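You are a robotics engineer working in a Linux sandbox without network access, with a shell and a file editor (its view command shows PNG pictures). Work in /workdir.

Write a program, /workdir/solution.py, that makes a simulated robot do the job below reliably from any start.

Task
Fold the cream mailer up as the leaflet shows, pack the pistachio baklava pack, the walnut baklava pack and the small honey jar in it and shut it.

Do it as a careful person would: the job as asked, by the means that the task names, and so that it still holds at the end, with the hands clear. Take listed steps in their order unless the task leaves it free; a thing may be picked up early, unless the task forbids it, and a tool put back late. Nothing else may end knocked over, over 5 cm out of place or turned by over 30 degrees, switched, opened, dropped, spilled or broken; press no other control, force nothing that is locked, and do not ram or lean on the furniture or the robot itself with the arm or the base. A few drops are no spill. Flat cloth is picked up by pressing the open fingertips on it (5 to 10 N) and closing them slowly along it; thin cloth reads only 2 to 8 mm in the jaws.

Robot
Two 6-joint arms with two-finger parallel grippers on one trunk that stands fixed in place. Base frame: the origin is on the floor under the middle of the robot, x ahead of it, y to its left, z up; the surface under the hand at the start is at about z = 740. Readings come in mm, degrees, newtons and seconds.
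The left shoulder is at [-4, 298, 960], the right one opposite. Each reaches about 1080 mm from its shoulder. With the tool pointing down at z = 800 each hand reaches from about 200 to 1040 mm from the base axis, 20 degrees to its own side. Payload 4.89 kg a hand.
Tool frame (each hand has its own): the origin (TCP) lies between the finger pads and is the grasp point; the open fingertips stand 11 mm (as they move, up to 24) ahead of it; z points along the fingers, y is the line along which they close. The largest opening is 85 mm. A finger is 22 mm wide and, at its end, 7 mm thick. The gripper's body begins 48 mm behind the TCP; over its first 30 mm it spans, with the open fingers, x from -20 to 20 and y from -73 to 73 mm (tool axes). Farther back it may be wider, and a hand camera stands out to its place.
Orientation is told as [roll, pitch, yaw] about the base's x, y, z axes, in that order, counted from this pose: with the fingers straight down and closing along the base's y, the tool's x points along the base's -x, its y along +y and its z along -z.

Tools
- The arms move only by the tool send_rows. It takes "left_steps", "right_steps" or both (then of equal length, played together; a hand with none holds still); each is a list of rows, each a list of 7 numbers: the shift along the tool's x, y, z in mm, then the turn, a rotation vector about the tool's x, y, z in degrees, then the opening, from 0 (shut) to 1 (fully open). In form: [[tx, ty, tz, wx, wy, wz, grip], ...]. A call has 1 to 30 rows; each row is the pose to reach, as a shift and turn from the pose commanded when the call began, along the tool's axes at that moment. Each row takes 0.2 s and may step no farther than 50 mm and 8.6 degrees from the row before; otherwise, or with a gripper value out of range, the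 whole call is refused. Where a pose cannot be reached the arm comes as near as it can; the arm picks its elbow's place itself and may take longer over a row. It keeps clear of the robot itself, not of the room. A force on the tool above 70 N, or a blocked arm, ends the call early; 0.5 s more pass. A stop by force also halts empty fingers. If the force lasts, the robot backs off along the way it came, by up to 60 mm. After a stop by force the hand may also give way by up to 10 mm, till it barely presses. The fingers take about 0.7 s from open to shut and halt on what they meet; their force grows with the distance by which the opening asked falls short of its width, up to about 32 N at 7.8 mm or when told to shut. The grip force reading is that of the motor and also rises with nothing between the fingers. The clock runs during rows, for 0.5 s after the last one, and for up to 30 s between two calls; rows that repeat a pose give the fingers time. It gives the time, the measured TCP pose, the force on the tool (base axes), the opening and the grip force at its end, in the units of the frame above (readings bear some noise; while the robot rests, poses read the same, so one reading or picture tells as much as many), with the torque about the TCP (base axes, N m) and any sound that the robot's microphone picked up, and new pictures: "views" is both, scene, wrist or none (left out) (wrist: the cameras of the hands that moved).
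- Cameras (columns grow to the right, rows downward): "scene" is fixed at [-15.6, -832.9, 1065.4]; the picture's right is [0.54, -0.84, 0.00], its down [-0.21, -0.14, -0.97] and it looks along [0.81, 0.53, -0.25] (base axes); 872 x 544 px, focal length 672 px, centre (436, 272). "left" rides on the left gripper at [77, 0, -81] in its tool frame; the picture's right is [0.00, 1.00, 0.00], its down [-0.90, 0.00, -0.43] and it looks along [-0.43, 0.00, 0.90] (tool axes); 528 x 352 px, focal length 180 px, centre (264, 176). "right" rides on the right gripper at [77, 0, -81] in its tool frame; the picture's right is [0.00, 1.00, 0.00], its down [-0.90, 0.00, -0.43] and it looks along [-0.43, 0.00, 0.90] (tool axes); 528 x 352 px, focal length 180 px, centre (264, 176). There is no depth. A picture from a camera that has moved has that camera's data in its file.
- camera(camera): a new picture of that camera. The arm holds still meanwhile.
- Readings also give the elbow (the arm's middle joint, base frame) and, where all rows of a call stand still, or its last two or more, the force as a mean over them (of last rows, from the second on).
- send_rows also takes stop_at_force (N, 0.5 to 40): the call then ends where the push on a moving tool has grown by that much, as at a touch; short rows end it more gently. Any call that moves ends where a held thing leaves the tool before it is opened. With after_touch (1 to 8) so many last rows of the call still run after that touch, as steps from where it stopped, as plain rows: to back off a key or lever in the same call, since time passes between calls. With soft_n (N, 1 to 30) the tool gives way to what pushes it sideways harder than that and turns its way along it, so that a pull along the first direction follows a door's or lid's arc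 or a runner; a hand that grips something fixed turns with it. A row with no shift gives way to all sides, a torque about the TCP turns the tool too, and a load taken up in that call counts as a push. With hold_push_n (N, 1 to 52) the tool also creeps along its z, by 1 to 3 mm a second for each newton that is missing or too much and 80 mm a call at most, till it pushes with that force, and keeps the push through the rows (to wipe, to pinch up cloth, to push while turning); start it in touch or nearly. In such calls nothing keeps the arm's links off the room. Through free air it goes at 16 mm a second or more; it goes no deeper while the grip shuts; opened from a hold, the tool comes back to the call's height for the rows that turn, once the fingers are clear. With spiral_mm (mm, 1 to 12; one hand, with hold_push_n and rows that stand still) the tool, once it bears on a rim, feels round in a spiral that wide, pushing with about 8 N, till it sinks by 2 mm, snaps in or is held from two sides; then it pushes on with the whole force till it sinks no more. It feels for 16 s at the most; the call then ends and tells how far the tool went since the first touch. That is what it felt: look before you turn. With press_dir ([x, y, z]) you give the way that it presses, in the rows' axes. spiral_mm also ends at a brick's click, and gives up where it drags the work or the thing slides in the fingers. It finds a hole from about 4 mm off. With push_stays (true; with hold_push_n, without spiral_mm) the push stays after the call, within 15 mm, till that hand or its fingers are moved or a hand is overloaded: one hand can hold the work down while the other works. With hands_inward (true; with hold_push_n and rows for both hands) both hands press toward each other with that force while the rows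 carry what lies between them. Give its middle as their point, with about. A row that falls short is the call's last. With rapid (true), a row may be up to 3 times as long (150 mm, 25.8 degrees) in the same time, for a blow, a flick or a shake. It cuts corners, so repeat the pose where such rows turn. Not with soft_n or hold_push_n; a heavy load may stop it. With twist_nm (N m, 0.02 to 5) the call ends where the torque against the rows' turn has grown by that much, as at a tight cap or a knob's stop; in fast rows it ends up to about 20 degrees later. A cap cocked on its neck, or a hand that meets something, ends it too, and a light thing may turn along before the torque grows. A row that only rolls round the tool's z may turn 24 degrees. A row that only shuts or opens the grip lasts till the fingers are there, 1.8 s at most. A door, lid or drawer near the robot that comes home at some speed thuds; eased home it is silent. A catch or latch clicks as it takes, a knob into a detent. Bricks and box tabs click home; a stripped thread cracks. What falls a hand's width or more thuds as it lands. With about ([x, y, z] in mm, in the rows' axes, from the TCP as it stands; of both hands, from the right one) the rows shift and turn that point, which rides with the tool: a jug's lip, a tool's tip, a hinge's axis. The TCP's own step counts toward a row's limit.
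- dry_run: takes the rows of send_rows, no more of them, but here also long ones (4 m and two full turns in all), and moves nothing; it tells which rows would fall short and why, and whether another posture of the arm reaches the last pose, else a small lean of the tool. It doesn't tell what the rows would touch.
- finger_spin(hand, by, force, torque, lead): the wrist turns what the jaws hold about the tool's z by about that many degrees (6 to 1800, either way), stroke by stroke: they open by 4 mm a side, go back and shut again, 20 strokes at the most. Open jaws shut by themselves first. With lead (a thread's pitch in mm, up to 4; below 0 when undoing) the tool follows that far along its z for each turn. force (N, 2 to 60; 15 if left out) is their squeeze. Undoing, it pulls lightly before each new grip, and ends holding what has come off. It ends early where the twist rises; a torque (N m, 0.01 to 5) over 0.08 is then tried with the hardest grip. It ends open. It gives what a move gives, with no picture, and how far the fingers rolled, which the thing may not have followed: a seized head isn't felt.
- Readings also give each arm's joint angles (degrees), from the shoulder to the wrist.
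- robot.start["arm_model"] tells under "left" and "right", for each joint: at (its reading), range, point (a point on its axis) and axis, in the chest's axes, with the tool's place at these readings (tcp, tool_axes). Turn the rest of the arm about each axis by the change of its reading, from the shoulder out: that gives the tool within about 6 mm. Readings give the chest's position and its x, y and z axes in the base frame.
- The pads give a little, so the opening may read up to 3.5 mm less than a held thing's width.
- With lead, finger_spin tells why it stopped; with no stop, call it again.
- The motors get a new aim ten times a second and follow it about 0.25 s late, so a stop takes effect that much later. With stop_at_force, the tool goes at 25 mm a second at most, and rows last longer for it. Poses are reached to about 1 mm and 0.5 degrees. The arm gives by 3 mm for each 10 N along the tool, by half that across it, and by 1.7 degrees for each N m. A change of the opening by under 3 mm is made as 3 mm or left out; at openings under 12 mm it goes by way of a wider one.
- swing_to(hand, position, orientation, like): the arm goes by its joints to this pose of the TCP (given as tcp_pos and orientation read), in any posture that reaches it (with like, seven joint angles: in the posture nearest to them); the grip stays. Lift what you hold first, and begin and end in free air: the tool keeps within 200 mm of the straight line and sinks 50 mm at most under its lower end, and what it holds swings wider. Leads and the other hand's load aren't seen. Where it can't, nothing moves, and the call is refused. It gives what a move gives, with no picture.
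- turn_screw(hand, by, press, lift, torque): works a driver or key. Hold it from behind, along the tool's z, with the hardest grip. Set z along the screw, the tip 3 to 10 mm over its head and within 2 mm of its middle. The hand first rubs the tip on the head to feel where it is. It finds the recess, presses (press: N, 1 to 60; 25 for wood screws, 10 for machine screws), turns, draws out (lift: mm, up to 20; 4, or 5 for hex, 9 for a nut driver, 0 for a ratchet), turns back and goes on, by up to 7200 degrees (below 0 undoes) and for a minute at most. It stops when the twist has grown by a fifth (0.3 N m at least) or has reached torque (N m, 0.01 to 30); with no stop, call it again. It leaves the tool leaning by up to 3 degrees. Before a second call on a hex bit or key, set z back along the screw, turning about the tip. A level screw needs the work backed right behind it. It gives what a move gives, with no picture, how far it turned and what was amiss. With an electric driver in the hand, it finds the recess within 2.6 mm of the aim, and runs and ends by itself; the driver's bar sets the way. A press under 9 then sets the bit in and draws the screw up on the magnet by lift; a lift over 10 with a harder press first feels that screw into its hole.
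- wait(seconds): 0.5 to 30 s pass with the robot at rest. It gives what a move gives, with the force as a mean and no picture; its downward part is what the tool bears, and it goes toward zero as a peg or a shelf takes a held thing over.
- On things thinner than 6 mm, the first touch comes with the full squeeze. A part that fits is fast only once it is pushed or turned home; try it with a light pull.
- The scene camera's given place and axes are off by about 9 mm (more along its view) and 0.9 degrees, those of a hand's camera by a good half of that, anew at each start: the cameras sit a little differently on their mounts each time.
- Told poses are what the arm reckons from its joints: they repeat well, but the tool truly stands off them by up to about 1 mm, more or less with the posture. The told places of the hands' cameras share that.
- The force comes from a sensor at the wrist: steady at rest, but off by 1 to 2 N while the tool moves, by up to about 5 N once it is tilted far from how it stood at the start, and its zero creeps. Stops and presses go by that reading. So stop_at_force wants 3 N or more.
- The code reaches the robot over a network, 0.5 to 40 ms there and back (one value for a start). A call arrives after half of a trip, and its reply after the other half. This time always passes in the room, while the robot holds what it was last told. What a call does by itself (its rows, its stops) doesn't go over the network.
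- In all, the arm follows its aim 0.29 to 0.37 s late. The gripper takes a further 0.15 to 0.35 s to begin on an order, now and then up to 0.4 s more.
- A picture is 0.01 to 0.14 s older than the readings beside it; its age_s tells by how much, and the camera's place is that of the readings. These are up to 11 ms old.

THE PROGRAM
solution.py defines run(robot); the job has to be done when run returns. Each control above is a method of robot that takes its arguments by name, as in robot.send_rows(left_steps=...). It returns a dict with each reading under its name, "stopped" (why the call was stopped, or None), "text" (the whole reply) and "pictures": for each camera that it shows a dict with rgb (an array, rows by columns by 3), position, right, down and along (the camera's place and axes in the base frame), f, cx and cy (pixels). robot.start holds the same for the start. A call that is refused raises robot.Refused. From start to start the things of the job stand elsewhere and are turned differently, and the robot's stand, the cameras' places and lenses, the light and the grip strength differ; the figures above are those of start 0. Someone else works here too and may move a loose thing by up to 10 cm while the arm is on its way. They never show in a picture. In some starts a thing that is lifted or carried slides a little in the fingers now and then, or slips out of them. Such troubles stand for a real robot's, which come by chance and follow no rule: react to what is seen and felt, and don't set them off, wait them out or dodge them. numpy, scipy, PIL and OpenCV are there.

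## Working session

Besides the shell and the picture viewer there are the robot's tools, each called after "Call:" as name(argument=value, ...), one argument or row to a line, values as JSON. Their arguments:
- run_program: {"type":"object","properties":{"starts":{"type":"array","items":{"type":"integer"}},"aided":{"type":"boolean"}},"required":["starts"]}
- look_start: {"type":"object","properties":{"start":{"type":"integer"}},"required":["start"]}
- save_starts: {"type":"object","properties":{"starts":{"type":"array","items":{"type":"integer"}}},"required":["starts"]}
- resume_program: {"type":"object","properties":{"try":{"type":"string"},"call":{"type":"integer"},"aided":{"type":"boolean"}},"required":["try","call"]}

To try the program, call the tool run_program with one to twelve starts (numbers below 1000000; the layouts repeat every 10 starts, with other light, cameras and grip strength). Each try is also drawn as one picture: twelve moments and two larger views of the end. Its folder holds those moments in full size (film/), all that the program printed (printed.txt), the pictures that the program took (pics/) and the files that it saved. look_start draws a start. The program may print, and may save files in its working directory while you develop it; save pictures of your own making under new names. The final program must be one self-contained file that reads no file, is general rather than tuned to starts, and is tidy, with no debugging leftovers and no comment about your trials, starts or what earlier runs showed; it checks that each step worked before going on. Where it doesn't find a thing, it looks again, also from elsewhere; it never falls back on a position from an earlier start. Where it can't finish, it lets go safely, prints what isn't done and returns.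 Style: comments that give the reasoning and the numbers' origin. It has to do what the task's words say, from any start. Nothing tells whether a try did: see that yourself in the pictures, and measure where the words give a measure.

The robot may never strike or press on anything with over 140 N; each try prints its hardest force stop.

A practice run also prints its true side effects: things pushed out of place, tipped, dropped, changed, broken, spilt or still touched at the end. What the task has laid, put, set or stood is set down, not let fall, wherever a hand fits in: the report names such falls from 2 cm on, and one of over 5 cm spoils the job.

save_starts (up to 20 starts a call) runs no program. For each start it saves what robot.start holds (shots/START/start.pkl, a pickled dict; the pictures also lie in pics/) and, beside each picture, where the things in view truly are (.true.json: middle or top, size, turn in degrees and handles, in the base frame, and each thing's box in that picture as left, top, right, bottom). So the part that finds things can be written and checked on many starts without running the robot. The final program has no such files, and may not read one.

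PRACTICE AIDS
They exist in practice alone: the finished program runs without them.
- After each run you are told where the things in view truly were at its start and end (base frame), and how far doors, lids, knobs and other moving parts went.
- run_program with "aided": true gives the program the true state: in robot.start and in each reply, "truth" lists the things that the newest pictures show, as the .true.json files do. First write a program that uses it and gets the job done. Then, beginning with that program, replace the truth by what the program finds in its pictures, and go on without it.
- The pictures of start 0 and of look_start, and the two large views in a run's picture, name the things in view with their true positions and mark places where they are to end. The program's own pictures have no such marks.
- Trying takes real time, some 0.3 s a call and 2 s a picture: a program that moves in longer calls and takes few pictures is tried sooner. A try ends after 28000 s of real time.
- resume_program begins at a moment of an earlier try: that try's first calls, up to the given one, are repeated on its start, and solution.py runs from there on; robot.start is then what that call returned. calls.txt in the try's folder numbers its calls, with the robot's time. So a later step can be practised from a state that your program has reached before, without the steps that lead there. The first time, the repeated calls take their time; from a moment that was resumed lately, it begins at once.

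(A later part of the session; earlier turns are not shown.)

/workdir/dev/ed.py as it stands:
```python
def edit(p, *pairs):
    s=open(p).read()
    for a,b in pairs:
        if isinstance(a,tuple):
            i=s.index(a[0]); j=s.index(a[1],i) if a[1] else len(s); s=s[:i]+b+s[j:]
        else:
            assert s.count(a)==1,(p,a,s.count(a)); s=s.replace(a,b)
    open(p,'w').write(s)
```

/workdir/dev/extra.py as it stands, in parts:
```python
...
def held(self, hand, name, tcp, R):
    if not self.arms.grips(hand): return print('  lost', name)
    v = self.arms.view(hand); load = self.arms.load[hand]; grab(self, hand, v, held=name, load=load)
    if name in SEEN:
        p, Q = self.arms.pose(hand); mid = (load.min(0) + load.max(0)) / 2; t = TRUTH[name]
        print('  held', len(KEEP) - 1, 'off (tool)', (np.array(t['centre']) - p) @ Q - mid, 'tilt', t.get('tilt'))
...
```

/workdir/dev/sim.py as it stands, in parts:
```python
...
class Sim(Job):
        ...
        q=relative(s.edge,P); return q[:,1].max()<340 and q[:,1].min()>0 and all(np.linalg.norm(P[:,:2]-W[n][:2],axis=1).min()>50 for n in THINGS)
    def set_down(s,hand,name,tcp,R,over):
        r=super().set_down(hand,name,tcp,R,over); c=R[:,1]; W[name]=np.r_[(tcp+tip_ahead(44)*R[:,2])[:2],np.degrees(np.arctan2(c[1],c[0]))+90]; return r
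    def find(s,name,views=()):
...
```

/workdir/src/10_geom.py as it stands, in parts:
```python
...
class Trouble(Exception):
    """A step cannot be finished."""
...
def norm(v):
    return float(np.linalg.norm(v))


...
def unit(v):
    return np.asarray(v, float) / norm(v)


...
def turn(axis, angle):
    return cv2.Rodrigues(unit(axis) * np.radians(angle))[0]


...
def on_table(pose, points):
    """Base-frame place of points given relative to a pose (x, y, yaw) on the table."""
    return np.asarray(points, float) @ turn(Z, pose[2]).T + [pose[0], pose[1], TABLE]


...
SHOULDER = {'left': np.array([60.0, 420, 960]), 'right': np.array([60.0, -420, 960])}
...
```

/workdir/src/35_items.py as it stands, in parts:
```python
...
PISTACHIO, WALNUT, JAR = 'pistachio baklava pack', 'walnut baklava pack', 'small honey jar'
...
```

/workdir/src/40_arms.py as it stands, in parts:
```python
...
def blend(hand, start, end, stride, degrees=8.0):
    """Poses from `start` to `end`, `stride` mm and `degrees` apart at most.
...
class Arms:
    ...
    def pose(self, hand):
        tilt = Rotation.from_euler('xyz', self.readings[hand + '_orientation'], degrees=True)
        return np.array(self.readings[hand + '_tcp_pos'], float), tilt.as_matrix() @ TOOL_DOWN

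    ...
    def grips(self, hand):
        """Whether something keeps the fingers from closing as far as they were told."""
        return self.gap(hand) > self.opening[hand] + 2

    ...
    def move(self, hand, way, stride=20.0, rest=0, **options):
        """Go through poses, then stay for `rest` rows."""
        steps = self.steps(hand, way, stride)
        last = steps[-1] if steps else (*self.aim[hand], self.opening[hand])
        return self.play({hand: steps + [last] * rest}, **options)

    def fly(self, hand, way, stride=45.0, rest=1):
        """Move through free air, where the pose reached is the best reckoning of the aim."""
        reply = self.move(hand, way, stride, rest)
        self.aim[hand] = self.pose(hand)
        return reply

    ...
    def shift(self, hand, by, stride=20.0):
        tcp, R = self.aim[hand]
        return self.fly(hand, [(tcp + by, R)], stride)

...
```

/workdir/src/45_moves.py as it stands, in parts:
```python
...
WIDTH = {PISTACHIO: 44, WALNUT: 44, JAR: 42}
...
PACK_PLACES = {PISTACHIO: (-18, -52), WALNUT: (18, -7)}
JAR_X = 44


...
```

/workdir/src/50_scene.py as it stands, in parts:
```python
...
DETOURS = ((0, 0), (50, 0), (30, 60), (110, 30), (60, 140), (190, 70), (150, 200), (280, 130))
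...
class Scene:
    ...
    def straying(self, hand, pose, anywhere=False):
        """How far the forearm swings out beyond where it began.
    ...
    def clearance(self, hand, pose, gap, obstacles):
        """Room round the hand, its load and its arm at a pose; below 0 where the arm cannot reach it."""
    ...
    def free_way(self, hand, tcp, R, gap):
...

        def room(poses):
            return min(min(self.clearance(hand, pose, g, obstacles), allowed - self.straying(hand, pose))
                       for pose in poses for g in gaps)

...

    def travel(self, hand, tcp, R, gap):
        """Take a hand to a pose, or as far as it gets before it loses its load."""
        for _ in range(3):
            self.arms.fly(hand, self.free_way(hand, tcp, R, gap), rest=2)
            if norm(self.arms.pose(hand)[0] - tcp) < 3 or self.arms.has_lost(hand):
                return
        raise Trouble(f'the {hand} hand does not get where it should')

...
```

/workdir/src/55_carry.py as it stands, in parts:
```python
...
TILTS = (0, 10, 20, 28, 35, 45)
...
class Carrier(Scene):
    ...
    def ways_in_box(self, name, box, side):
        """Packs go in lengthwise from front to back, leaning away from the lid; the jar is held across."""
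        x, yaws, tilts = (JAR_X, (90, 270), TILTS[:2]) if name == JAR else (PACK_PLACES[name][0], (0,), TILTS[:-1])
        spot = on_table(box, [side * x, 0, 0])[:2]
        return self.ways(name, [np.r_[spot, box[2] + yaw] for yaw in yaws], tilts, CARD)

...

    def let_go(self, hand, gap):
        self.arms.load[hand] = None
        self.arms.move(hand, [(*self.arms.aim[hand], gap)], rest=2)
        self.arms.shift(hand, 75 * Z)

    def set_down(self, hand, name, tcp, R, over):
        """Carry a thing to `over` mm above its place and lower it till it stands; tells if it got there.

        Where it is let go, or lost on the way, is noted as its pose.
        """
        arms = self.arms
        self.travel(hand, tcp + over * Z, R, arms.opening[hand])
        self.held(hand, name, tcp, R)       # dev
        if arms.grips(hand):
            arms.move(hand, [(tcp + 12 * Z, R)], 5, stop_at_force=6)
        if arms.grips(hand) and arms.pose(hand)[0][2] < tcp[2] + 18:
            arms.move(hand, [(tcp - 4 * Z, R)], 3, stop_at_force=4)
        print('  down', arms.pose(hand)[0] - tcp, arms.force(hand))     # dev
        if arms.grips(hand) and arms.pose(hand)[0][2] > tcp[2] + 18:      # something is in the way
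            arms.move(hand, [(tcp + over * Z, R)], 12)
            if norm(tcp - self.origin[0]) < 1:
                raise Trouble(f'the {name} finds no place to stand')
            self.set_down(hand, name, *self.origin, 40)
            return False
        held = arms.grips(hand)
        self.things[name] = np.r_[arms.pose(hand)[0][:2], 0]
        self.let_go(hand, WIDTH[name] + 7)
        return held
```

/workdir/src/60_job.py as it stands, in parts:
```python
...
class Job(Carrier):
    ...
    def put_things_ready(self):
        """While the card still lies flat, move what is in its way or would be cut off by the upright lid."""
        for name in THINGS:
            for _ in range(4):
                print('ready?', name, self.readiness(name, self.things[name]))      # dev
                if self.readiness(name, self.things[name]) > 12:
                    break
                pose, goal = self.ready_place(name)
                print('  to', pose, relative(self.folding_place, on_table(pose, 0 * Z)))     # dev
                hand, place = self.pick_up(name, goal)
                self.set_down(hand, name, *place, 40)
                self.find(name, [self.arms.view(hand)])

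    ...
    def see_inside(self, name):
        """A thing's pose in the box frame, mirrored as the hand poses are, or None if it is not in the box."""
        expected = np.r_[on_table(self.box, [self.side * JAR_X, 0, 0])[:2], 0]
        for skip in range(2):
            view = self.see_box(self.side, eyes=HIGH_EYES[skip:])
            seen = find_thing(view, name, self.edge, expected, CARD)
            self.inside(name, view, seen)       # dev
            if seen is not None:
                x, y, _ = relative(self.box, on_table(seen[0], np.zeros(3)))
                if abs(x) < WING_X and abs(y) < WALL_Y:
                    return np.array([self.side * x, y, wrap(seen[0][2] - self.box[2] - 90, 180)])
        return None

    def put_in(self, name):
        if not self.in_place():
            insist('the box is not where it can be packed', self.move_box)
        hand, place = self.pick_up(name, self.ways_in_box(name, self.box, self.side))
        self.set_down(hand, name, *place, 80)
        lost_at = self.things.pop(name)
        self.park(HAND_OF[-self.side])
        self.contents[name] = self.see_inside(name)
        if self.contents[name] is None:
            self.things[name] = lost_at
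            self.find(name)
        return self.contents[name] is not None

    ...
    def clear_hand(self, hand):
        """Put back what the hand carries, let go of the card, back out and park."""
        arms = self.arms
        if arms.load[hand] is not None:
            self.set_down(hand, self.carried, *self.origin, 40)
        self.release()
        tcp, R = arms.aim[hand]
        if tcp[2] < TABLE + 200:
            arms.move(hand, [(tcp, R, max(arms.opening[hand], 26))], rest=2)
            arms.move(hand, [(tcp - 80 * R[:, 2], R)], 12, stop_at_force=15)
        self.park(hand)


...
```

```bash
cd /workdir; cat src/20_card.py src/25_push.py src/30_vision.py
```

```text
# ---------------------------------------------------------------- the mailer
# Box frame: origin on the table under the middle of the floor, x to the right, y toward the
# lid. Panels are given as they lie in the flat blank, measured in pictures from above.

CARD = 3.0
WALL_Y, LID_Y, TUCK_Y = 56.5, 117.5, 226.8      # creases across the blank
EAR_X, WING_X = 89.7, 81.2                      # creases along it
OUTER_X, TOP_X, INNER_X = 93.3, 154.2, 161.1


def convex(points):
    return cv2.convexHull(np.array(points, np.float32))[:, 0].astype(float)


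def build_panels():
    """name: (parent, point on the crease, crease axis, outline); parents come first."""
    def both(half):
        return [(s * x, y) for x, y in half for s in (1, -1)]

    def panel(parent, crease, away, outline):
        return parent, np.array([*crease, CARD / 2]), np.cross(away, Z), convex(outline)

    panels = {
        'floor': panel(None, (0, 0), X, both([(OUTER_X, -WALL_Y), (OUTER_X, WALL_Y)])),
        'front': panel('floor', (0, -WALL_Y), -Y, both([(EAR_X, -WALL_Y), (EAR_X, -LID_Y)])),
        'back': panel('floor', (0, WALL_Y), Y, both([(EAR_X, WALL_Y), (EAR_X, LID_Y)])),
        'lid': panel('back', (0, LID_Y), Y, both([(WING_X, LID_Y), (WING_X, TUCK_Y)])),
        'tuck': panel('lid', (0, TUCK_Y), Y, both([(77.5, TUCK_Y), (77.3, 264), (72, 277), (59, 282)])),
    }
    ear = [(EAR_X, 60), (142, 60), (142, 100), (117, 114), (EAR_X, 115.5)]
    wing = [(WING_X, 119.5), (101, 126.5), (113, 137), (124.5, 151), (133.8, 168),
            (133.8, 202.5), (WING_X, 221)]
    for s in (1, -1):
        def side(parent, x, outline):
            return panel(parent, (s * x, 0), s * X, [(s * a, b) for a, b in outline])

        def strip(x0, half0, x1, half1):
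            return [(x0, -half0), (x0, half0), (x1, -half1), (x1, half1)]

        panels['front ear', s] = side('front', EAR_X, [(x, -y) for x, y in ear])
        panels['back ear', s] = side('back', EAR_X, ear)
        panels['wing', s] = side('lid', WING_X, wing)
        panels['outer', s] = side('floor', OUTER_X, strip(OUTER_X, 58, TOP_X, 58))
        panels['top', s] = side(('outer', s), TOP_X, strip(TOP_X, 54, INNER_X, 54))
        panels['inner', s] = side(('top', s), INNER_X, strip(INNER_X, 53.8, 220, 51))
    return panels


PANELS = build_panels()


def placed(angles):
    """For each panel the turn and shift that carry it from the flat blank to its folded place."""
    frames = {None: (np.eye(3), np.zeros(3))}
    for name, (parent, crease, axis, _) in PANELS.items():
        R, t = frames[parent]
        fold = turn(axis, angles.get(name, 0.0))
        frames[name] = R @ fold, t + R @ (crease - fold @ crease)
    return frames


def flat_outline(spacing):
    """Points and outward normals on the rim of the flat blank, away from cuts between panels."""
    rim = [along_outline(p[3], spacing) for p in PANELS.values()]
    points, normals = (np.vstack(part) for part in zip(*rim))
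    free = np.all([depth_in(p[3], points + 6 * normals) < -1 for p in PANELS.values()], axis=0)
    free &= np.hypot(points[:, 0], points[:, 1] + LID_Y) > 14      # the thumb notch
    free &= (abs(points[:, 0]) < 219) | (abs(abs(points[:, 1]) - 30) > 13)      # the tabs
    n = free.sum()
    return np.c_[points[free], np.full(n, CARD)], np.c_[normals[free], np.zeros(n)]


RIM, RIM_NORMALS = flat_outline(5)


def fingertip_on(point, push, R, gap=0.0):
    """TCP at which the leading corner of the fingertips touches `point`, pushing along `push`."""
    # An edge or face that lies within 6 degrees of the card bears along its whole width.
    lead = np.clip(R.T @ push / 0.1, -1, 1)
    return point - R @ [11 * lead[0], (gap / 2 + 7.5) * lead[1], tip_ahead(gap)]


def between(keys, at):
    """Row of a table of keys (first column ascending) at `at`; the last six columns are the
    finger and camera directions, which come back as tool axes."""
    keys = np.array(keys, float)
    i = min(max(np.searchsorted(keys[:, 0], at) - 1, 0), len(keys) - 2)
    share = np.clip((at - keys[i, 0]) / (keys[i + 1, 0] - keys[i, 0]), 0, 1)
    a, b = (axes_from(k[-6:-3], k[-3:]) for k in keys[i:i + 2])
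    R = a @ cv2.Rodrigues(np.radians(turn_vector(a.T @ b)) * share)[0]
    return (keys[i] + (keys[i + 1] - keys[i]) * share)[1:-6], R


def mirrored(side, tcp, R):
    """A right-hand pose in the box frame, carried over to the given side."""
    flip = np.array([side, 1, 1])
    return tcp * flip, axes_from(R[:, 2] * flip, R[:, 0] * flip)


# ---------------------------------------------------------------- pictures

class View:
    """A picture, with its camera moved by `fix` (3 shifts, 3 turns, in the camera's axes).

    `hands` holds each hand's (TCP, axes, opening), so that what they hide is known.
    """

    def __init__(self, camera, picture, hands, fix=np.zeros(6)):
        self.picture = dict(picture)
        if camera in hands:     # tied to the TCP reading, so that eye and hand share their error
            self.picture['position'] = hands[camera][0] + hands[camera][1] @ CAMERA_MOUNT
        self.rgb = np.asarray(picture['rgb'], np.float32)
        self.light = cv2.GaussianBlur(self.rgb[..., 0], (0, 0), 0.6)   # cream is brightest in red
        self.fields = {}        # line fields, by their blur
        self.focus = picture['f']
        self.centre = np.array([picture['cx'], picture['cy']]) - 0.5
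        self.correct(fix)
        hidden = np.zeros(self.light.shape, np.uint8)
        for hand, (tcp, R, gap) in hands.items():
            for middle, axes, half in gripper_parts(gap):
                corners = tcp + (middle + (BOX_CORNERS * half) @ axes.T) @ R.T
                if ((corners - self.eye) @ self.axes[2]).min() > 5:
                    pixels = self.project(corners).clip(-9999, 9999).astype(np.int32)
                    cv2.fillConvexPoly(hidden, cv2.convexHull(pixels), 1)
        hidden[[0, -1]] = hidden[:, [0, -1]] = 1
        self.room = cv2.distanceTransform(1 - hidden, cv2.DIST_L2, 3)

    def correct(self, fix):
        told = np.array([self.picture[k] for k in ('right', 'down', 'along')], float)
        self.eye = np.asarray(self.picture['position'], float) + fix[:3] @ told
        self.axes = cv2.Rodrigues(np.radians(fix[3:]))[0].T @ told

    def project(self, points):
        q = (points - self.eye) @ self.axes.T
        return q[..., :2] / np.maximum(q[..., 2:], 1.0) * self.focus + self.centre

    def ground(self, pixels, height):
        """Where the rays through pixels meet the level `height` over the table."""
        flat = (np.asarray(pixels, float) - self.centre) / self.focus
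        rays = flat @ self.axes[:2] + self.axes[2]
        return self.eye + rays * (TABLE + height - self.eye[2]) / np.minimum(rays[..., 2:], -1e-3)

    def shows(self, pixels, margin=7):
        """Which pixels lie `margin` inside the picture and as far from any hand."""
        rows, columns = self.room.shape
        at = np.round(np.clip(pixels, 0, [columns - 1, rows - 1])).astype(int)
        return self.room[at[..., 1], at[..., 0]] > margin

    def sample(self, image, pixels):
        at = np.clip(pixels, -9, 9999).astype(np.float32)
        return cv2.remap(image, at, None, cv2.INTER_LINEAR, borderMode=cv2.BORDER_REPLICATE)

    def line_field(self, blur):
        """Per pixel the doubled direction of the colour's slope, of length 0 (even) to 1 (sharp line)."""
        if blur not in self.fields:
            light = cv2.GaussianBlur(self.rgb, (0, 0), 0.8)
            bright = cv2.blur(cv2.dilate(light, np.ones((7, 7), np.uint8)), (3, 3)) + 20
            down, right = np.gradient(light, axis=(0, 1)) / bright
            slope = np.sqrt((right ** 2 + down ** 2).mean(2)) + 1e-6
            field = np.dstack([(right ** 2 - down ** 2).mean(2), (2 * right * down).mean(2)])
            field *= ((self.room > 2) / (slope * (slope + 0.03)))[..., None]      # 3 % a pixel counts half
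            self.fields[blur] = cv2.GaussianBlur(field.astype(np.float32), (0, 0), blur)
        return self.fields[blur]

    def response(self, pixels, across, blur):
        """How well there is a line with the normal `across` at each pixel (rows by columns of them)."""
        field, x, y = self.sample(self.line_field(blur), pixels), across[..., 0], across[..., 1]
        return field[..., 0] * (x ** 2 - y ** 2) + field[..., 1] * 2 * x * y

    def edges(self, points, normals, reach):
        """For rim points, the steepest drop of light within `reach` pixels along the normal.

        Gives the pixels of the drops, the picture's normals there and which were found.
        """
        pixels = self.project(points)
        tangent = self.project(points + np.cross(Z, normals)) - pixels
        across = tangent[:, ::-1] * [1, -1] / (np.linalg.norm(tangent, axis=1, keepdims=True) + 1e-9)
        across *= np.sign(((self.project(points + normals) - pixels) * across).sum(1))[:, None]
        steps = np.arange(-reach - 1, reach + 1.01, 0.25)
        light = self.sample(self.light, pixels[:, None] + across[:, None] * steps[:, None])
        drop = light[:, :-6] - light[:, 6:]
        best = drop.argmax(1)
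        each = np.arange(len(best))
        found = (best > 0) & (best < drop.shape[1] - 1) & self.shows(pixels)
        found &= drop[each, best] > 0.08 * light[each, best] + 3
        best = best.clip(1, drop.shape[1] - 2)
        a, b, c = (drop[each, best + k] for k in (-1, 0, 1))
        offset = steps[best + 3] + 0.125 * (a - c) / np.minimum(a - 2 * b + c, -1e-6)
        return pixels + across * offset.clip(-reach, reach)[:, None], across, found


def robust_step(misfit, x, scale, prior):
    """One Gauss-Newton step on misfit(x) in pixels; misfits beyond `scale` count less and less."""
    def stacked(v):
        return np.concatenate([misfit(v), prior(v)])

    now = stacked(x)
    slope = np.array([(stacked(x + e * 1e-3) - now) / 1e-3 for e in np.eye(len(x))]).T
    weight = np.ones(len(now))
    n = len(now) - len(prior(x))
    weight[:n] = 1 / np.sqrt(1 + (now[:n] / scale) ** 2)
    return x - np.linalg.lstsq(slope * weight[:, None], now * weight, rcond=None)[0]


CELL = 6.0      # mm a cell in the maps from above


def slope_map(view):
    """Grid over the work area, and at each cell the direction in which the light rises."""
    grid = np.stack(np.meshgrid(np.arange(250, 1350, CELL), np.arange(-900, 900, CELL)), -1)
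    pixels = view.project(np.dstack([grid, np.full(grid.shape[:2], TABLE)]))
    light = cv2.GaussianBlur(np.log(view.sample(view.light, pixels) + 20), (0, 0), 1.0)
    slope = np.dstack(np.gradient(light)[::-1])
    seen = cv2.erode(view.shows(pixels).astype(np.uint8), np.ones((5, 5), np.uint8))
    # Capped, so that a faint edge in dim light counts as much as a glaring one.
    return grid, slope / np.hypot(np.linalg.norm(slope, axis=2), 0.04)[..., None] * seen[..., None]


def search_blank(view):
    """Pose at which the flat blank's rim best meets dark-to-light steps, and that match (0..1)."""
    grid, slope = slope_map(view)
    slope = cv2.GaussianBlur(slope.astype(np.float32), (0, 0), 1.0)
    half = int(300 / CELL)
    best = (-1, None)
    for yaw in range(-180, 180, 3):
        R = turn(Z, yaw)
        cells = np.round((RIM @ R.T)[:, :2] / CELL).astype(int) + half
        stamp = np.zeros((2 * half + 1, 2 * half + 1, 2), np.float32)
        np.add.at(stamp, (cells[:, 1], cells[:, 0]), -(RIM_NORMALS @ R.T)[:, :2] / len(RIM))
        match = sum(cv2.filter2D(slope[..., k], -1, stamp[..., k], borderType=cv2.BORDER_CONSTANT)
                    for k in (0, 1))
        cell = np.unravel_index(match.argmax(), match.shape)
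        best = max(best, (match[cell], (*grid[cell], yaw)), key=first)
    return np.array(best[1]), best[0]


def rim_edges(view, pose, reach):
    return view.edges(on_table(pose, RIM), RIM_NORMALS @ turn(Z, pose[2]).T, reach)


def rim_misfit(view, pose, edges):
    pixels, across, found = edges
    return ((view.project(on_table(pose, RIM[found])) - pixels[found]) * across[found]).sum(1)


def fit_blank(view, pose):
    """Pose of the flat blank refined on its rim, and the share of the rim that agrees."""
    for reach in (10, 8, 6, 4, 3, 2, 2):
        edges, start = rim_edges(view, pose, reach), pose
        for _ in range(2):
            pose = robust_step(lambda p: rim_misfit(view, p, edges), pose, reach / 3,
                               lambda p: (p - start) / 30)
    return pose, (abs(rim_misfit(view, pose, edges)) < 1.5).sum() / len(RIM)


def calibrate(views, poses):
    """A hand camera's fix and the blank's pose, from several views of the blank lying still.

    `poses` are the views' own fits. Also gives the worst view's median misfit in pixels.
    """
    told_error = np.array([5, 5, 5, 0.5, 0.5, 0.5])      # as stated for the hand cameras
    x = np.r_[poses[0], np.zeros(6)]

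    def misfits(v):
        for view in views:
            view.correct(v[3:])
        return [rim_misfit(view, v[:3], e) for view, e in zip(views, edges)]

    for reach in (5, 4, 3, 2, 2, 1.5):
        edges = [rim_edges(view, pose, reach) for view, pose in zip(views, poses)]
        for _ in range(3):
            x = robust_step(lambda v: np.concatenate(misfits(v)), x, reach / 4,
                            lambda v: v[3:] / told_error)
        worst = max(np.median(abs(m)) if len(m) > 60 else 9 for m in misfits(x))
        poses = [x[:3]] * len(views)
    return x[3:], x[:3], worst


def find_table_edge(views, blank):
    """The table's edge nearest the robot, as a pose on it whose y points onto the table."""
    maps = [slope_map(view) for view in views]
    points = maps[0][0].reshape(-1, 2) - blank[:2]
    slope = sum(m[1] for m in maps).reshape(-1, 2)
    near = np.linalg.norm(points, axis=1) < 500
    points, slope = points[near], slope[near]
    facing = np.degrees(np.arctan2(blank[1], blank[0])) - 90
    best = (-1, None)
    for yaw in facing + np.arange(-75, 75, 1.0):
        inward = turn(Z, yaw)[:2, 1]
        votes, bins = np.histogram(points @ inward, np.arange(-420, 0, CELL), weights=slope @ inward)
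        spot = blank[:2] + inward * (bins[votes.argmax()] + CELL / 2)
        best = max(best, (votes.max(), (*spot, yaw)), key=first)
    edge = np.array(best[1])
    line = np.outer(np.arange(-450, 450, 5.0), X)
    for reach in (8, 5, 3, 2, 2):
        hits = []
        for view in views:
            points = on_table(edge, line)
            pixels, _, found = view.edges(points, np.tile(-turn(Z, edge[2])[:, 1], (len(line), 1)), reach)
            found &= np.all([depth_in(p[3], relative(blank, points)) < -12 for p in PANELS.values()], axis=0)
            if found.any():
                hits.append(relative(edge, view.ground(pixels[found], 0))[:, :2])
        if sum(map(len, hits)) < 60:
            return None
        hits = np.vstack(hits)
        fit = least_squares(lambda k: k[0] + k[1] * hits[:, 0] - hits[:, 1], [0, 0], loss='cauchy').x
        edge = np.r_[on_table(edge, fit[0] * Y)[:2], edge[2] + np.degrees(np.arctan(fit[1]))]
    return edge
```

```bash
cd /workdir; cat src/35_items.py src/37_folded.py; sed -n 1,112p runs/058_start29/log.txt | cut -c1-220
```

```text
# ---------------------------------------------------------------- the things to pack

def prism(outline, height):
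    return np.array([(x, y, z) for x, y in outline for z in (0, height)], float)


CIRCLE = np.array([(np.cos(a), np.sin(a)) for a in np.radians(np.arange(0, 360, 15))])
PACK_SHAPE = prism([(44, 22), (-44, 22), (-44, -22), (44, -22)], 28)
JAR_SHAPE = prism(21 * CIRCLE, 33)
JAR_LABEL = prism(18 * CIRCLE, 33)[1::2]
PISTACHIO, WALNUT, JAR = 'pistachio baklava pack', 'walnut baklava pack', 'small honey jar'
# name: (shape, hue, hue tolerance, least saturation): green, red and amber
THINGS = {PISTACHIO: (PACK_SHAPE, 110, 40, 0.25), WALNUT: (PACK_SHAPE, 0, 17, 0.38),
          JAR: (JAR_SHAPE, 42, 22, 0.42)}


def colour_mask(view, name):
    """Pixels of a thing's colour, once the grey of the table has taken out the colour cast."""
    rgb = cv2.GaussianBlur(view.rgb, (0, 0), 0.6)
    top = rgb.max(2)
    pale = (rgb.min(2) > 0.72 * top) & (top > 50) & (top < 235)
    if pale.any():
        grey = np.median(rgb[pale], axis=0)
        rgb = rgb * (grey.mean() / grey)
    hue, saturation, value = cv2.split(cv2.cvtColor(rgb, cv2.COLOR_RGB2HSV))
    _, own_hue, tolerance, least = THINGS[name]
    return (abs(wrap(hue - own_hue)) < tolerance) & (saturation > least) & (saturation * value > 8)


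def climb(score, x, strides):
    """Pattern search: the best x near the given one, and its score."""
    best = score(x)
    moves = np.vstack([np.eye(len(x)), -np.eye(len(x))])
    for stride in strides:
        for _ in range(12):
            higher, trial = max(((score(x + stride * m), x + stride * m) for m in moves), key=first)
            if higher <= best:
                break
            best, x = higher, trial
    return x, best


def fit_pack(view, blob, level):
    """Pose at which a pack standing at `level` best covers a blob of its colour, and the overlap."""
    zoom = 4                                # drawn finer than the pixels, for a smooth overlap
    corner = blob.min(0) - 40
    size = (blob.max(0) - corner + 41)[::-1]

    def drawn(pixels):
        fine = np.round((pixels - corner + 0.5) * zoom - 0.5).clip(-9999, 9999).astype(np.int32)
        return cv2.fillConvexPoly(np.zeros(size * zoom, np.uint8), cv2.convexHull(fine), 1)

    def overlap(pose):
        model = drawn(view.project(on_table(pose, PACK_SHAPE + level * Z)))
        return np.count_nonzero(model & seen) / np.count_nonzero(model | seen)

    seen = drawn(np.vstack([blob + 0.25, blob - 0.25]))     # the hull covers the lettering too
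    middle = view.ground(blob.mean(0), level + 15)[:2]
    start = max((np.r_[middle, yaw] for yaw in range(0, 180, 15)), key=overlap)
    return climb(overlap, start, (6, 3, 1.5, 0.7, 0.3))


def fit_jar(view, blob, level):
    """Pose at which the jar's outline and its label's rim best lie on lines near an amber blob.

    Lines serve better than shades, as the white label may be dark in the hand's shadow.
    """
    pose = np.r_[view.ground(blob.mean(0), level + 20)[:2], 0]
    for reach, blur in ((24, 1.0), (3, 0.5)):
        rings = [view.project(on_table(pose, shape + level * Z)) for shape in (JAR_SHAPE, JAR_LABEL)]
        lines = [along_outline(convex(ring), 1) for ring in rings]
        pixels, across = (np.vstack(part) for part in zip(*lines))
        shifts = np.array([(x, y, 0) for x, y in product(np.linspace(-reach, reach, 25), repeat=2)])
        top = on_table(pose, (level + 30) * Z)
        moved = view.project(top + shifts) - view.project(top)
        match = view.response(pixels + moved[:, None], across, blur).mean(1)
        pose = pose + shifts[match.argmax()]
    return pose, match.max()


def find_thing(view, name, edge, expected=None, level=0.0):
    """Best (pose, match) of a thing standing on the table in this view, or None."""
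    rows, columns = np.indices(view.light.shape)
    pixels = np.dstack([columns, rows])
    # The floor is brown like the honey, so what lies before the table's edge is left out.
    mask = colour_mask(view, name) & (relative(edge, view.ground(pixels, level))[..., 1] > 3)
    count, labels = cv2.connectedComponents(cv2.dilate(mask.astype(np.uint8), np.ones((2, 2), np.uint8)))
    blobs = []
    for label in np.flatnonzero(np.bincount(labels[mask], minlength=count) > 9):
        blob = pixels[mask & (labels == label)]
        spot = view.ground(blob.mean(0), level)
        span = np.ptp(view.project(spot + THINGS[name][0]), axis=0).max()
        if norm(spot - view.eye) < 900 and 0.3 < np.ptp(blob, axis=0).max() / span < 1.7 and view.shows(blob, 1).all():
            blobs.append(blob)
    if name == JAR and expected is not None:        # from straight above it shows next to no amber
        blobs.append(view.project(on_table(expected, [(level + 20) * Z])))
    # The jar matches by 0.58 or more and clutter by 0.36 at most; a pack overlaps by about 0.9.
    fit, enough = (fit_jar, 0.47) if name == JAR else (fit_pack, 0.78)
    best = max((fit(view, blob, level) for blob in blobs), key=last, default=(None, 0))
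    return best if best[1] > enough else None


def looks_like_table(view, points, edge):
    """Whether the picture has the table's own tint and about its brightness at all these points."""
    rgb = np.log(cv2.GaussianBlur(view.rgb, (0, 0), 1.2) + 12)
    middle = relative(edge, points.mean(0))[0]
    around = view.project(on_table(edge, [(middle + x, y, 0) for x in range(-200, 201, 20) for y in range(20, 300, 20)]))
    table = np.median(view.sample(rgb, around[view.shows(around, 1)][None])[0], axis=0)
    change = view.sample(rgb, view.project(points)[None])[0] - table
    return np.ptp(change, axis=1).max() < 0.2 and -0.7 < change.mean(1).min() and change.mean(1).max() < 0.45


# ---------------------------------------------------------------- seeing the folded mailer
# Its faces are lit too differently to be told by colour, so the panels' outlines are matched
# to lines in the picture, whichever side of a line is the brighter.

NAMES = list(PANELS)
Fit = namedtuple('Fit', 'pose angles evidence match')


def card_lines(spacing=5):
    """Points along all outlines: flat place, outward normal, panel, and the panel that is
    hinged there (-1 on a cut edge)."""
    rows = []
    for i, name in enumerate(NAMES):
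        points, normals = along_outline(PANELS[name][3], spacing)
        hinged = np.full(len(points), -1)
        for j, (parent, crease, axis, corners) in enumerate(PANELS.values()):
            if parent is not None and (j == i or parent == name):
                on_line = abs((points - crease[:2]) @ np.cross(axis, Z)[:2]) < 0.1
                hinged[on_line & (depth_in(corners, points) > -0.1)] = j
        kept = np.hypot(points[:, 0], points[:, 1] + LID_Y) > 14        # not at the thumb notch
        rows.append(np.c_[points, np.full(len(points), CARD / 2), normals, np.zeros(len(points)),
                          np.full(len(points), i), hinged][kept])
    rows = np.vstack(rows)
    return rows[:, :3], rows[:, 3:6], rows[:, 6].astype(int), rows[:, 7].astype(int)


LINE_POINTS, LINE_NORMALS, LINE_PANEL, LINE_HINGE = card_lines()
BY_CHANCE = 0.22    # mean response of an outline laid on clutter; the right one has twice that


class Outline:
    """Those lines of the mailer that a view shows at a pose and fold angles, on some panels or all."""

    def __init__(self, view, pose, angles, panels=NAMES):
        self.view = view
        self.chosen = np.isin(LINE_PANEL, [NAMES.index(name) for name in panels])
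        bends = np.array([abs(angles.get(name, 0)) for name in NAMES])
        self.chosen &= (LINE_HINGE < 0) | (bends[LINE_HINGE] > 30)      # a flat crease hardly shows
        self.lift = 0
        points, tangents, faces = self.folded(angles)
        eye = relative(pose, view.eye)
        free = view.shows(view.project(on_table(pose, points)), 3)
        for name, (R, t) in list(placed(angles).items())[1:]:
            a, b = (eye - t) @ R, (points - t) @ R
            share = (a[2] - CARD / 2) / (a[2] - b[:, 2] + 1e-9)
            free &= (share < 0) | (share > 0.993) | (depth_in(PANELS[name][3], a + (b - a) * share[:, None]) < -1)
        # Of the card's two faces, a crease shows on the near one and a cut edge on the outermost.
        sight = points - eye
        near = -np.sign((sight * faces).sum(1))
        outermost = near * np.sign((sight * np.cross(tangents, faces)).sum(1))
        self.lift = (CARD / 2 * np.where(LINE_HINGE[self.chosen] < 0, outermost, near))[free, None]
        self.chosen[self.chosen] = free
        self.count = free.sum()

    def folded(self, angles):
        """The lines' points, their directions and their panels' normals, in the box frame."""
        frames = placed(angles)
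        R, t = (np.array([frames[name][k] for name in NAMES])[LINE_PANEL[self.chosen]] for k in (0, 1))
        points, tangents = (np.einsum('nij,nj->ni', R, v[self.chosen]) for v in (LINE_POINTS, np.cross(Z, LINE_NORMALS)))
        return points + t + self.lift * R[:, :, 2], tangents, R[:, :, 2]

    def drawn(self, pose, angles):
        """Pixels of the lines, and the unit normals to them in the picture."""
        points, tangents, _ = self.folded(angles)
        pixels = self.view.project(on_table(pose, points))
        along = self.view.project(on_table(pose, points + tangents)) - pixels
        return pixels, along[:, ::-1] * [1, -1] / (np.linalg.norm(along, axis=1, keepdims=True) + 1e-9)

    def evidence(self, pose, angles, blur=0.5):
        """Lines that show speak for a state and missing ones against it; hidden ones do neither."""
        if not self.count:
            return 0.0
        pixels, across = self.drawn(pose, angles)
        return (self.view.response(pixels[None], across, blur) - BY_CHANCE).sum()

    def best_poses(self, pose, angles, reach, turns, count):
        """The best matching poses on a grid of shifts up to `reach` and of turns, some way apart."""
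        steps = np.arange(-reach, reach + 1, 3.0)
        shifts = np.array([(x, y, 0) for x in steps for y in steps])
        found = []
        for yaw in turns:
            turned = pose + [0, 0, yaw]
            pixels = self.view.project(on_table(turned, self.folded(angles)[0][::2]) + shifts[:, None])
            match = self.view.response(pixels, self.drawn(turned, angles)[1][::2], 1.0).mean(1)
            found.append(np.c_[turned + shifts, match])
        found, poses = np.vstack(found), []
        for _ in range(count):
            poses.append(found[found[:, 3].argmax(), :3].copy())
            found[np.linalg.norm((found[:, :3] - poses[-1]) * [1, 1, 2], axis=1) < 9, 3] = -1
        return poses


def with_children(name):
    return [name] + [n for child, panel in PANELS.items() if panel[0] == name for n in with_children(child)]


def refine(view, pose, angles, spreads):
    """Pose and the angles named in `spreads`, drawn to the nearest lines."""
    names = list(spreads)
    x = start = np.r_[pose, [angles.get(name, 0.0) for name in names]]
    doubt = np.r_[20, 20, 10, [min(spreads[name], 24) / 2 for name in names]]

    def state(v):
        return v[:3], {**angles, **dict(zip(names, v[3:]))}

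    for reach in (4, 3, 2.5, 2, 1.5, 1.5):
        outline = Outline(view, *state(x))
        if outline.count < 30:
            return Fit(pose, angles, 0.0, 0.0)
        pixels, across = outline.drawn(*state(x))
        steps = np.arange(-reach, reach + 0.01, 0.125)
        response = view.response(pixels[:, None] + across[:, None] * steps[:, None], across[:, None], 0.5)
        response = cv2.GaussianBlur(response.astype(np.float32), (9, 1), 2)
        best = response.argmax(1)
        weight = response.max(1).clip(0) * (best > 0) * (best < len(steps) - 1)
        lines = pixels + across * steps[best, None]
        x = robust_step(lambda v: ((outline.drawn(*state(v))[0] - lines) * across).sum(1) * weight,
                        x, reach / 5, lambda v: (v - start) / doubt)
    evidence = outline.evidence(*state(x))
    return Fit(*state(x), evidence, evidence / outline.count + BY_CHANCE)


def fit_mailer(view, pose, expected, spreads, reach=120, turns=range(-30, 31, 3)):
    """The mailer within `reach` of a pose; `spreads` tells how far which angles may fall short."""
    outline = Outline(view, pose, expected)
    if outline.count < 30:
        return Fit(pose, expected, 0.0, 0.0)
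    starts = [pose] + outline.best_poses(pose, expected, reach, turns, 4)
    fit = max((refine(view, start, expected, spreads) for start in starts), key=lambda fit: fit.evidence)
    for name in (name for name in NAMES if spreads.get(name, 0) > 8):
        trials = [{**fit.angles, name: expected[name] + off} for off in np.arange(-spreads[name], 25, 3)]
        trial = max(trials, key=lambda a: Outline(view, fit.pose, a, with_children(name)).evidence(fit.pose, a, 1.0))
        if abs(trial[name] - fit.angles[name]) > 4:
            other = refine(view, fit.pose, trial, spreads)
            fit = other if other.evidence > fit.evidence + 3 else fit
    return fit
== j.survey() 25.2
place (array([642.9, 251.5, -90. ]), -1) (np.float64(58.49880642643137), np.float64(13.239296597422218))
place (array([687.4, 251.5, -90. ]), -1) (80.0, 40)
== j.choose_places() 27.1
ready? pistachio baklava pack 66.81701133615418
ready? walnut baklava pack 30.45361951286618
ready? small honey jar 61.883485621270864
== j.put_things_ready() 29.6
edge [ -82.8 -124.2]
   ! stopped in row 3 (left hand): the held thing left the tool; the commanded pose is now the measured one
edge [  3.6 -12.7]
   ! stopped in row 3 (left hand): the held thing left the tool; the commanded pose is now the measured one
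edge [ 1.1 -0.9]
held L -1.8 0.8 -1.2 R 3.4 0.6 27.1 | [ 1. -7.  0.] 12 back=16 lid=6 wL=23
  peak L -1.5 3.5 17.6 R 2.5 -1.3 28.0 | [ -1. -11.   3.]  beR=-17 back=142 lid=-14 beL=-17 wL=9
see 0 l m 0.66 moved [ -1. -13.   2.] err [-1. -0. -1.] lid-7 | beR=-6 back=82 lid=-0
== back 132.4
edge [19.7  7.1]
   ! stopped in row 3 (left hand): the held thing left the tool; the commanded pose is now the measured one
see 1 l m 0.64 moved [-0. -1. -0.] err [-1. -1. -0.] lid-6 beL-6 | back=80 beL=-6
edge [-0.5  1.6]
see 2 r m 0.65 moved [2. 1. 1.] err [1. 1. 0.] beL-6 | 
  peak L -0.9 0.1 29.9 R -0.0 -6.3 8.9 | [-1.  0.  0.]  feR=-43 feL=-43 front=151
see 3 r m 0.65 moved [0. 1. 0.] err [2. 0. 0.] beL-6 | feR=-22 feL=-22 front=90
== front 205.9
see 4 r m 0.68 moved [-1. -1.  0.] err [ 2. -0.  0.] beL-6 | 
see 5 r m 0.62 moved [-1.  1. -0.] err [ 2. -1.  0.] lid-6 beL-6 | beR=88 back=74
see 6 r m 0.62 moved [ 0. -0.  0.] err [ 2. -1.  1.] beL-6 | feR=91 front=83
see 7 l m 0.58 moved [-3.  0. -1.] err [-1. -1. -0.] beL-6 | 
see 8 l m 0.58 moved [-0.  1. -0.] err [-0.  0. -0.]  | beL=88
see 9 l m 0.59 moved [-0.  0. -0.] err [-1. -0. -0.] feR+6 | feL=94
== ears 306.4
see 10 l m 0.61 moved [-0.  1.  0.] err [-1.  0. -0.] feR+7 | front=90 back=84 lid=-1
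   ! stopped in row 20 (left hand): the held thing left the tool; the commanded pose is now the measured one
rolled L -3.4 1.5 6.1 R -0.7 -1.3 30.2 | [1. 1. 0.]  oL=90 tL=92 iL=67 back=85 beL=90
pinched 9.2 L -8.4 0.4 4.9 R -0.6 -2.0 29.9 | [1. 1. 0.]  feL=90 tL=70 iL=110
   ! heard: click, click
see 11 l m 0.58 moved [-1.  1. -1.] err [-1.  0. -1.] feR+6 | oL=90 tL=88 iL=91 back=88
see 12 r m 0.63 moved [ 4. -2.  2.] err [ 2. -1.  1.]  | 
   ! stopped in row 20 (right hand): the held thing left the tool; the commanded pose is now the measured one
rolled L 2.7 -3.2 32.0 R -4.4 -0.6 4.4 | [-2.  2. -1.]  feR=90 iR=60 tR=99 oR=90 beR=90
pinched 9.2 L -0.0 -2.9 31.2 R -4.7 0.6 9.2 | [-3.  3. -1.]  iR=109 tR=71
   ! heard: click, click
see 13 r m 0.58 moved [-1.  2.  1.] err [ 2. -1.  1.]  | iR=86 tR=93 back=89
== j.fold_up() 425.9
see 14 l m 0.63 moved [-0.  2. -0.] err [-1. -1. -0.]  | tL=87 iL=93
  pick pistachio baklava pack left 66.81701133615418 [ 0.2  0.  -1. ]
  seen (array([931.5, 490.2,   5.2]), np.float64(0.9495912806539509)) [1.2 2.1 0.7]
  gap 44.0 37.3
  held 15 off (tool) [ 1.4 -0.2  0.5] tilt 0
   ! stopped in row 6 (left hand): the force on the tool changed by as much as was asked; the commanded pose now lies on the row's line, as far along as the tool got
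  down [ 0.9 -0.5  0.5] [0.5 0.2 1.1]
see 16 l m 0.62 moved [0. 1. 0.] err [-0.  0. -0.]  | 
  inside 17 pist ('0.94', array([18.6,  4.5])) true [19. -1. 17.]
see 18 l m 0.60 moved [10.  1.  0.] err [-1. -0. -1.]  | 
  inside 19 pist ('0.93', array([42.2,  3.5])) true [41.  -1.7 17. ]
== j.pack(PISTACHIO) 498.7
  pick walnut baklava pack left 30.45361951286618 [ 0.  0. -1.]
  seen (array([733. , 564.4, 151.5]), np.float64(0.9360107459897212)) [-2.6  1.7  0.7]
  gap 44.0 37.3
  held 20 off (tool) [-2.1 -0.8  0.6] tilt 0
   ! stopped in row 6 (left hand): the force on the tool changed by as much as was asked; the commanded pose now lies on the row's line, as far along as the tool got
  down [0.2 0.2 0.9] [ 1.1 -0.2  0.4]
see 21 l m 0.58 moved [ 0. -0.  0.] err [-1. -0. -1.]  | 
  inside 22 waln ('0.95', array([-17.7,   4.8])) true [-19.    2.3  17. ]
see 23 l m 0.58 moved [ 4. -0.  0.] err [-1. -0. -1.]  | 
  inside 24 waln ('0.97', array([3.4, 5.1])) true [ 4.   1.9 17. ]
== j.pack(WALNUT) 546.8
  pick small honey jar left 41.30464872514417 [ 0.2 -0.  -1. ]
  seen (array([735. ,  10.6,   0. ]), np.float64(0.5931562852800738)) [-1.  3.  0.]
  gap 41.6 37.0
  held 25 off (tool) [-1.  -0.5  1.2] tilt 0
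   ! stopped in row 13 (left hand): the force on the tool changed by as much as was asked; the commanded pose now lies on the row's line, as far along as the tool got
  down [ 0.7  0.5 28.6] [-0.5 -0.6  0.8]
  held 26 off (tool) [ 0.5 -0.5  0.7] tilt 0
   ! stopped in row 6 (left hand): the force on the tool changed by as much as was asked; the commanded pose now lies on the row's line, as far along as the tool got
  down [ 0.5 -0.   0.7] [1.1 0.  1.1]
see 27 l m 0.58 moved [-32.   9.   2.] err [ 0. -0.  0.]  | 
  inside 28 smal ('0.66', array([256.6,  23.7])) true [260.1  26.9  16. ]
see 29 l m 0.57 moved [-0. -0. -0.] err [-0. -0.  0.]  | 
  inside 30 smal ('0.67', array([256.1,  24.4])) true [260.1  26.9  16. ]
  pick small honey jar left 59.21475361300103 [ 0.2 -0.  -1. ]
  seen (array([735.5,  10.7,   0. ]), np.float64(0.612206762643468)) [0.2 0.5 0. ]
  gap 41.6 37.1
  held 31 off (tool) [1.  0.4 0.3] tilt 0
   ! stopped in row 13 (left hand): the force on the tool changed by as much as was asked; the commanded pose now lies on the row's line, as far along as the tool got
  down [-0.1  0.1 28.4] [ 0.  -0.7  0.8]
  held 32 off (tool) [ 0.9 -0.2  0.3] tilt 0
   ! stopped in row 6 (left hand): the force on the tool changed by as much as was asked; the commanded pose now lies on the row's line, as far along as the tool got
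  down [ 0.2 -0.6  0.2] [0.7 0.  0.6]
see 33 l m 0.58 moved [-40.   4.   5.] err [0. 1. 1.]  | iR=87 wR=-1
  inside 34 smal ('0.66', array([296.8,  -4.2])) true [301.9   2.5  16. ]
see 35 l m 0.58 moved [-0. -1. -0.] err [ 0. -0.  0.]  | 
  inside 36 smal ('0.68', array([296.5,  -2.3])) true [301.9   2.5  16. ]
see 37 l m 0.54 moved [ 0. -1. -1.] err [-1. -2. -1.]  | tR=92 tL=86 iL=94
  pick small honey jar left 46.60705091530621 [ 0.2 -0.  -1. ]
  seen (array([735.4,  10. ,   0. ]), np.float64(0.5976672186006052)) [1. 0. 0.]
  gap 41.6 38.0
  held 38 off (tool) [ 1.2  0.5 -0. ] tilt 0
   ! stopped in row 13 (left hand): the force on the tool changed by as much as was asked; the commanded pose now lies on the row's line, as far along as the tool got
  down [ 0.2 -0.5 28.5] [ 0.2 -0.4  1.8]
  held 39 off (tool) [ 1.3 -0.7 -0.5] tilt 0
   ! stopped in row 6 (left hand): the force on the tool changed by as much as was asked; the commanded pose now lies on the row's line, as far along as the tool got
  down [0.4 0.3 0.2] [ 1.1 -0.2  1.1]
see 40 l m 0.60 moved [-45.   1.  10.] err [-0. -0.  0.]  | 
  inside 41 smal ('0.67', array([286.2,  -1.3])) true [289.8   1.7  16. ]
see 42 l m 0.58 moved [0. 0. 0.] err [-0.  0.  0.]  | 
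  inside 43 smal ('0.67', array([286.1,  -2.4])) true [289.8   1.7  16. ]
TROUBLE j.pack(JAR) the small honey jar is not in the box
```

```bash
cd /workdir; cat > /tmp/e1.py <<'E'
exec(open('dev/ed.py').read())
edit('src/50_scene.py',
 (("        def room(poses):\n","    def travel("),
'''        def room(pose):
            return min(allowed - self.straying(hand, pose), *(self.clearance(hand, pose, g, obstacles) for g in gaps))

        def eased(pose, up, back):
            homeward = unit((SHOULDER[hand] - pose[0]) * [1, 1, 0])
            return pose[0] + up * Z + back * homeward, pose[1]

        ends = [(pose[0], room(pose) - 2) for pose in (start, end)]

        def wanted(pose):       # either end may be tight, but the way has to widen from there
            return min(25, *(tight + 0.2 * norm(pose[0] - place) for place, tight in ends))

        options = []
        for (at_start, at_end), (up, back) in product(product((1, 0), repeat=2), DETOURS):
            corners = [eased(start, up, back * at_start), eased(end, up, back * at_end), end] if up else [end]
            poses = [p for a, b in zip([start] + corners, corners) for p in blend(hand, a, b, 18)]
            rooms = np.array([room(pose) for pose in poses])
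            if rooms.min() >= min(2, *map(last, ends)):
                options.append(((rooms - [wanted(pose) for pose in poses]).min(), corners))
                if options[-1][0] >= 0:
                    break
        if not options:
            raise Trouble(f'the {hand} hand finds no free way')
        return [(*corner, gap) for corner in max(options, key=first)[1]]

'''))
edit('src/45_moves.py',("JAR_X = 44\n","JAR_X, JAR_Y = 44, -10      # toward the front, as the knuckles then just clear an upright lid\n"))
edit('src/55_carry.py',
 ('''        x, yaws, tilts = (JAR_X, (90, 270), TILTS[:2]) if name == JAR else (PACK_PLACES[name][0], (0,), TILTS[:-1])
        spot = on_table(box, [side * x, 0, 0])[:2]
''','''        x, y = (JAR_X, JAR_Y) if name == JAR else (PACK_PLACES[name][0], 0)
        yaws, tilts = ((90, 270), TILTS[:2]) if name == JAR else ((0,), TILTS[:-1])
        spot = on_table(box, [side * x, y, 0])[:2]
'''),
 ('''    def set_down(self, hand, name, tcp, R, over):
        """Carry a thing to `over` mm above its place and lower it till it stands; tells if it got there.

        Where it is let go, or lost on the way, is noted as its pose.
        """
        arms = self.arms
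        self.travel(hand, tcp + over * Z, R, arms.opening[hand])
        self.held(hand, name, tcp, R)       # dev
        if arms.grips(hand):
            arms.move(hand, [(tcp + 12 * Z, R)], 5, stop_at_force=6)
''','''    def set_down(self, hand, name, tcp, R, over=40, aside=0 * Y):
        """Carry a thing over its place and lower it till it stands; tells if it got there.

        The hand comes and goes `over` mm higher, by way of a spot `aside` from there. Where the
        thing is let go, or lost on the way, is noted as its pose.
        """
        arms = self.arms
        self.travel(hand, tcp + over * Z + aside, R, arms.opening[hand])
        self.held(hand, name, tcp, R)       # dev
        if arms.grips(hand):
            arms.move(hand, [(tcp + over * Z, R), (tcp + 12 * Z, R)], 5, stop_at_force=6)
'''),
 ('''            arms.move(hand, [(tcp + over * Z, R)], 12)
''','''            arms.move(hand, [(tcp + over * Z, R), (tcp + over * Z + aside, R)], 12)
'''),
 ("self.set_down(hand, name, *self.origin, 40)","self.set_down(hand, name, *self.origin)"),
 ('''        self.let_go(hand, WIDTH[name] + 7)
        return held''','''        self.let_go(hand, WIDTH[name] + 7, aside)
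        return held'''),
 ('''    def let_go(self, hand, gap):
        self.arms.load[hand] = None
        self.arms.move(hand, [(*self.arms.aim[hand], gap)], rest=2)
        self.arms.shift(hand, 75 * Z)
''','''    def let_go(self, hand, gap, aside=0 * Y):
        tcp, R = self.arms.aim[hand]
        self.arms.load[hand] = None
        self.arms.move(hand, [(tcp, R, gap)], rest=2)
        self.arms.fly(hand, [(tcp + 75 * Z, R), (tcp + 75 * Z + aside, R)], 20)
'''))
edit('src/60_job.py',("self.set_down(hand, name, *place, 40)","self.set_down(hand, name, *place)"),
 ("self.set_down(hand, name, *place, 80)","self.set_down(hand, name, *place, 80, turn(Z, self.box[2]) @ Y * -25)      # clear of the lid"),
 ("self.set_down(hand, self.carried, *self.origin, 40)","self.set_down(hand, self.carried, *self.origin)"),
 ("[self.side * JAR_X, 0, 0]","[self.side * JAR_X, JAR_Y, 0]"))
edit('dev/sim.py',("    def set_down(s,hand,name,tcp,R,over):\n        r=super().set_down(hand,name,tcp,R,over)","    def set_down(s,hand,name,tcp,R,*more):\n        r=super().set_down(hand,name,tcp,R,*more)"))
E
python3 /tmp/e1.py; (python3 dev/sim.py 0 1 2 3 4 r123 > /tmp/o1 2>&1 & python3 dev/sim.py 5 6 7 8 9 r135 > /tmp/o2 2>&1; wait); cat /tmp/o1 /tmp/o2 | cut -c1-260; cat /tmp/simr123.log /tmp/simr135.log | cut -c1-250
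```

```text
0 ok cpu 12 draws 0 {'reach': 6, 'spin': 37, 'stray': -81, 'arm-arm': 42, 'arm-hand': 52}
1 ok cpu 12 draws 0 {'reach': 9, 'spin': 38, 'stray': -131, 'arm-arm': 42, 'arm-hand': 52}
2 ok cpu 14 draws 0 {'reach': 30, 'spin': 70, 'stray': -287, 'arm-arm': 42, 'arm-hand': 52}
3 ok cpu 14 draws 1 {'reach': 16, 'spin': 37, 'stray': -103, 'arm-arm': 42, 'arm-hand': 52}
4 ok cpu 14 draws 0 {'reach': 11, 'spin': 37, 'stray': -181, 'arm-arm': 42, 'arm-hand': 52}
r123 TROUBLE there is no place to put the pistachio baklava pack ready at one/put_things_ready/ready_place cpu 2 draws 0 {'reach': 28, 'spin': 110, 'stray': 0, 'arm-arm': 108, 'arm-hand': 74}
5 ok cpu 15 draws 0 {'reach': 16, 'spin': 37, 'stray': -143, 'arm-arm': 42, 'arm-hand': 52}
6 ok cpu 15 draws 0 {'reach': 33, 'spin': 38, 'stray': -167, 'arm-arm': 42, 'arm-hand': 52}
7 ok cpu 11 draws 0 {'reach': 27, 'spin': 35, 'stray': -66, 'arm-arm': 42, 'arm-hand': 52}
8 ok cpu 13 draws 0 {'reach': 9, 'spin': 38, 'stray': -170, 'arm-arm': 42, 'arm-hand': 52}
9 ok cpu 12 draws 0 {'reach': 33, 'spin': 67, 'stray': -267, 'arm-arm': 42, 'arm-hand': 52}
r135 TROUBLE there is no place to put the pistachio baklava pack ready at one/put_things_ready/ready_place cpu 3 draws 0 {'reach': 30, 'spin': 110, 'stray': 0, 'arm-arm': 161, 'arm-hand': 115}
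{'box': array([30., 85.]), 'edge': array([0., 0.]), 'pistachio baklava pack': array([-244.,  104.]), 'walnut baklava pack': array([-422.,  129.]), 'small honey jar': array([414., 188.])}
place (array([ 626.5, -282.8, -135. ]), 1) (24.063697921861376, np.float64(0.2679040473125168))
place (array([ 699.8, -327.8, -105. ]), 1) (27.870308090419257, 40)
ready? pistachio baklava pack -1{'box': array([  4., 107.]), 'edge': array([0., 0.]), 'pistachio baklava pack': array([-437.,  116.]), 'walnut baklava pack': array([-341.,  199.]), 'small honey jar': array([226., 285.])}
place (array([ 630.4, -279. , -135. ]), 1) (23.17865511774221, 40)
place (array([ 703.6, -323.9, -105. ]), 1) (28.07713642516171, 40)
ready? pistachio baklava pack -24.499025688922742
```

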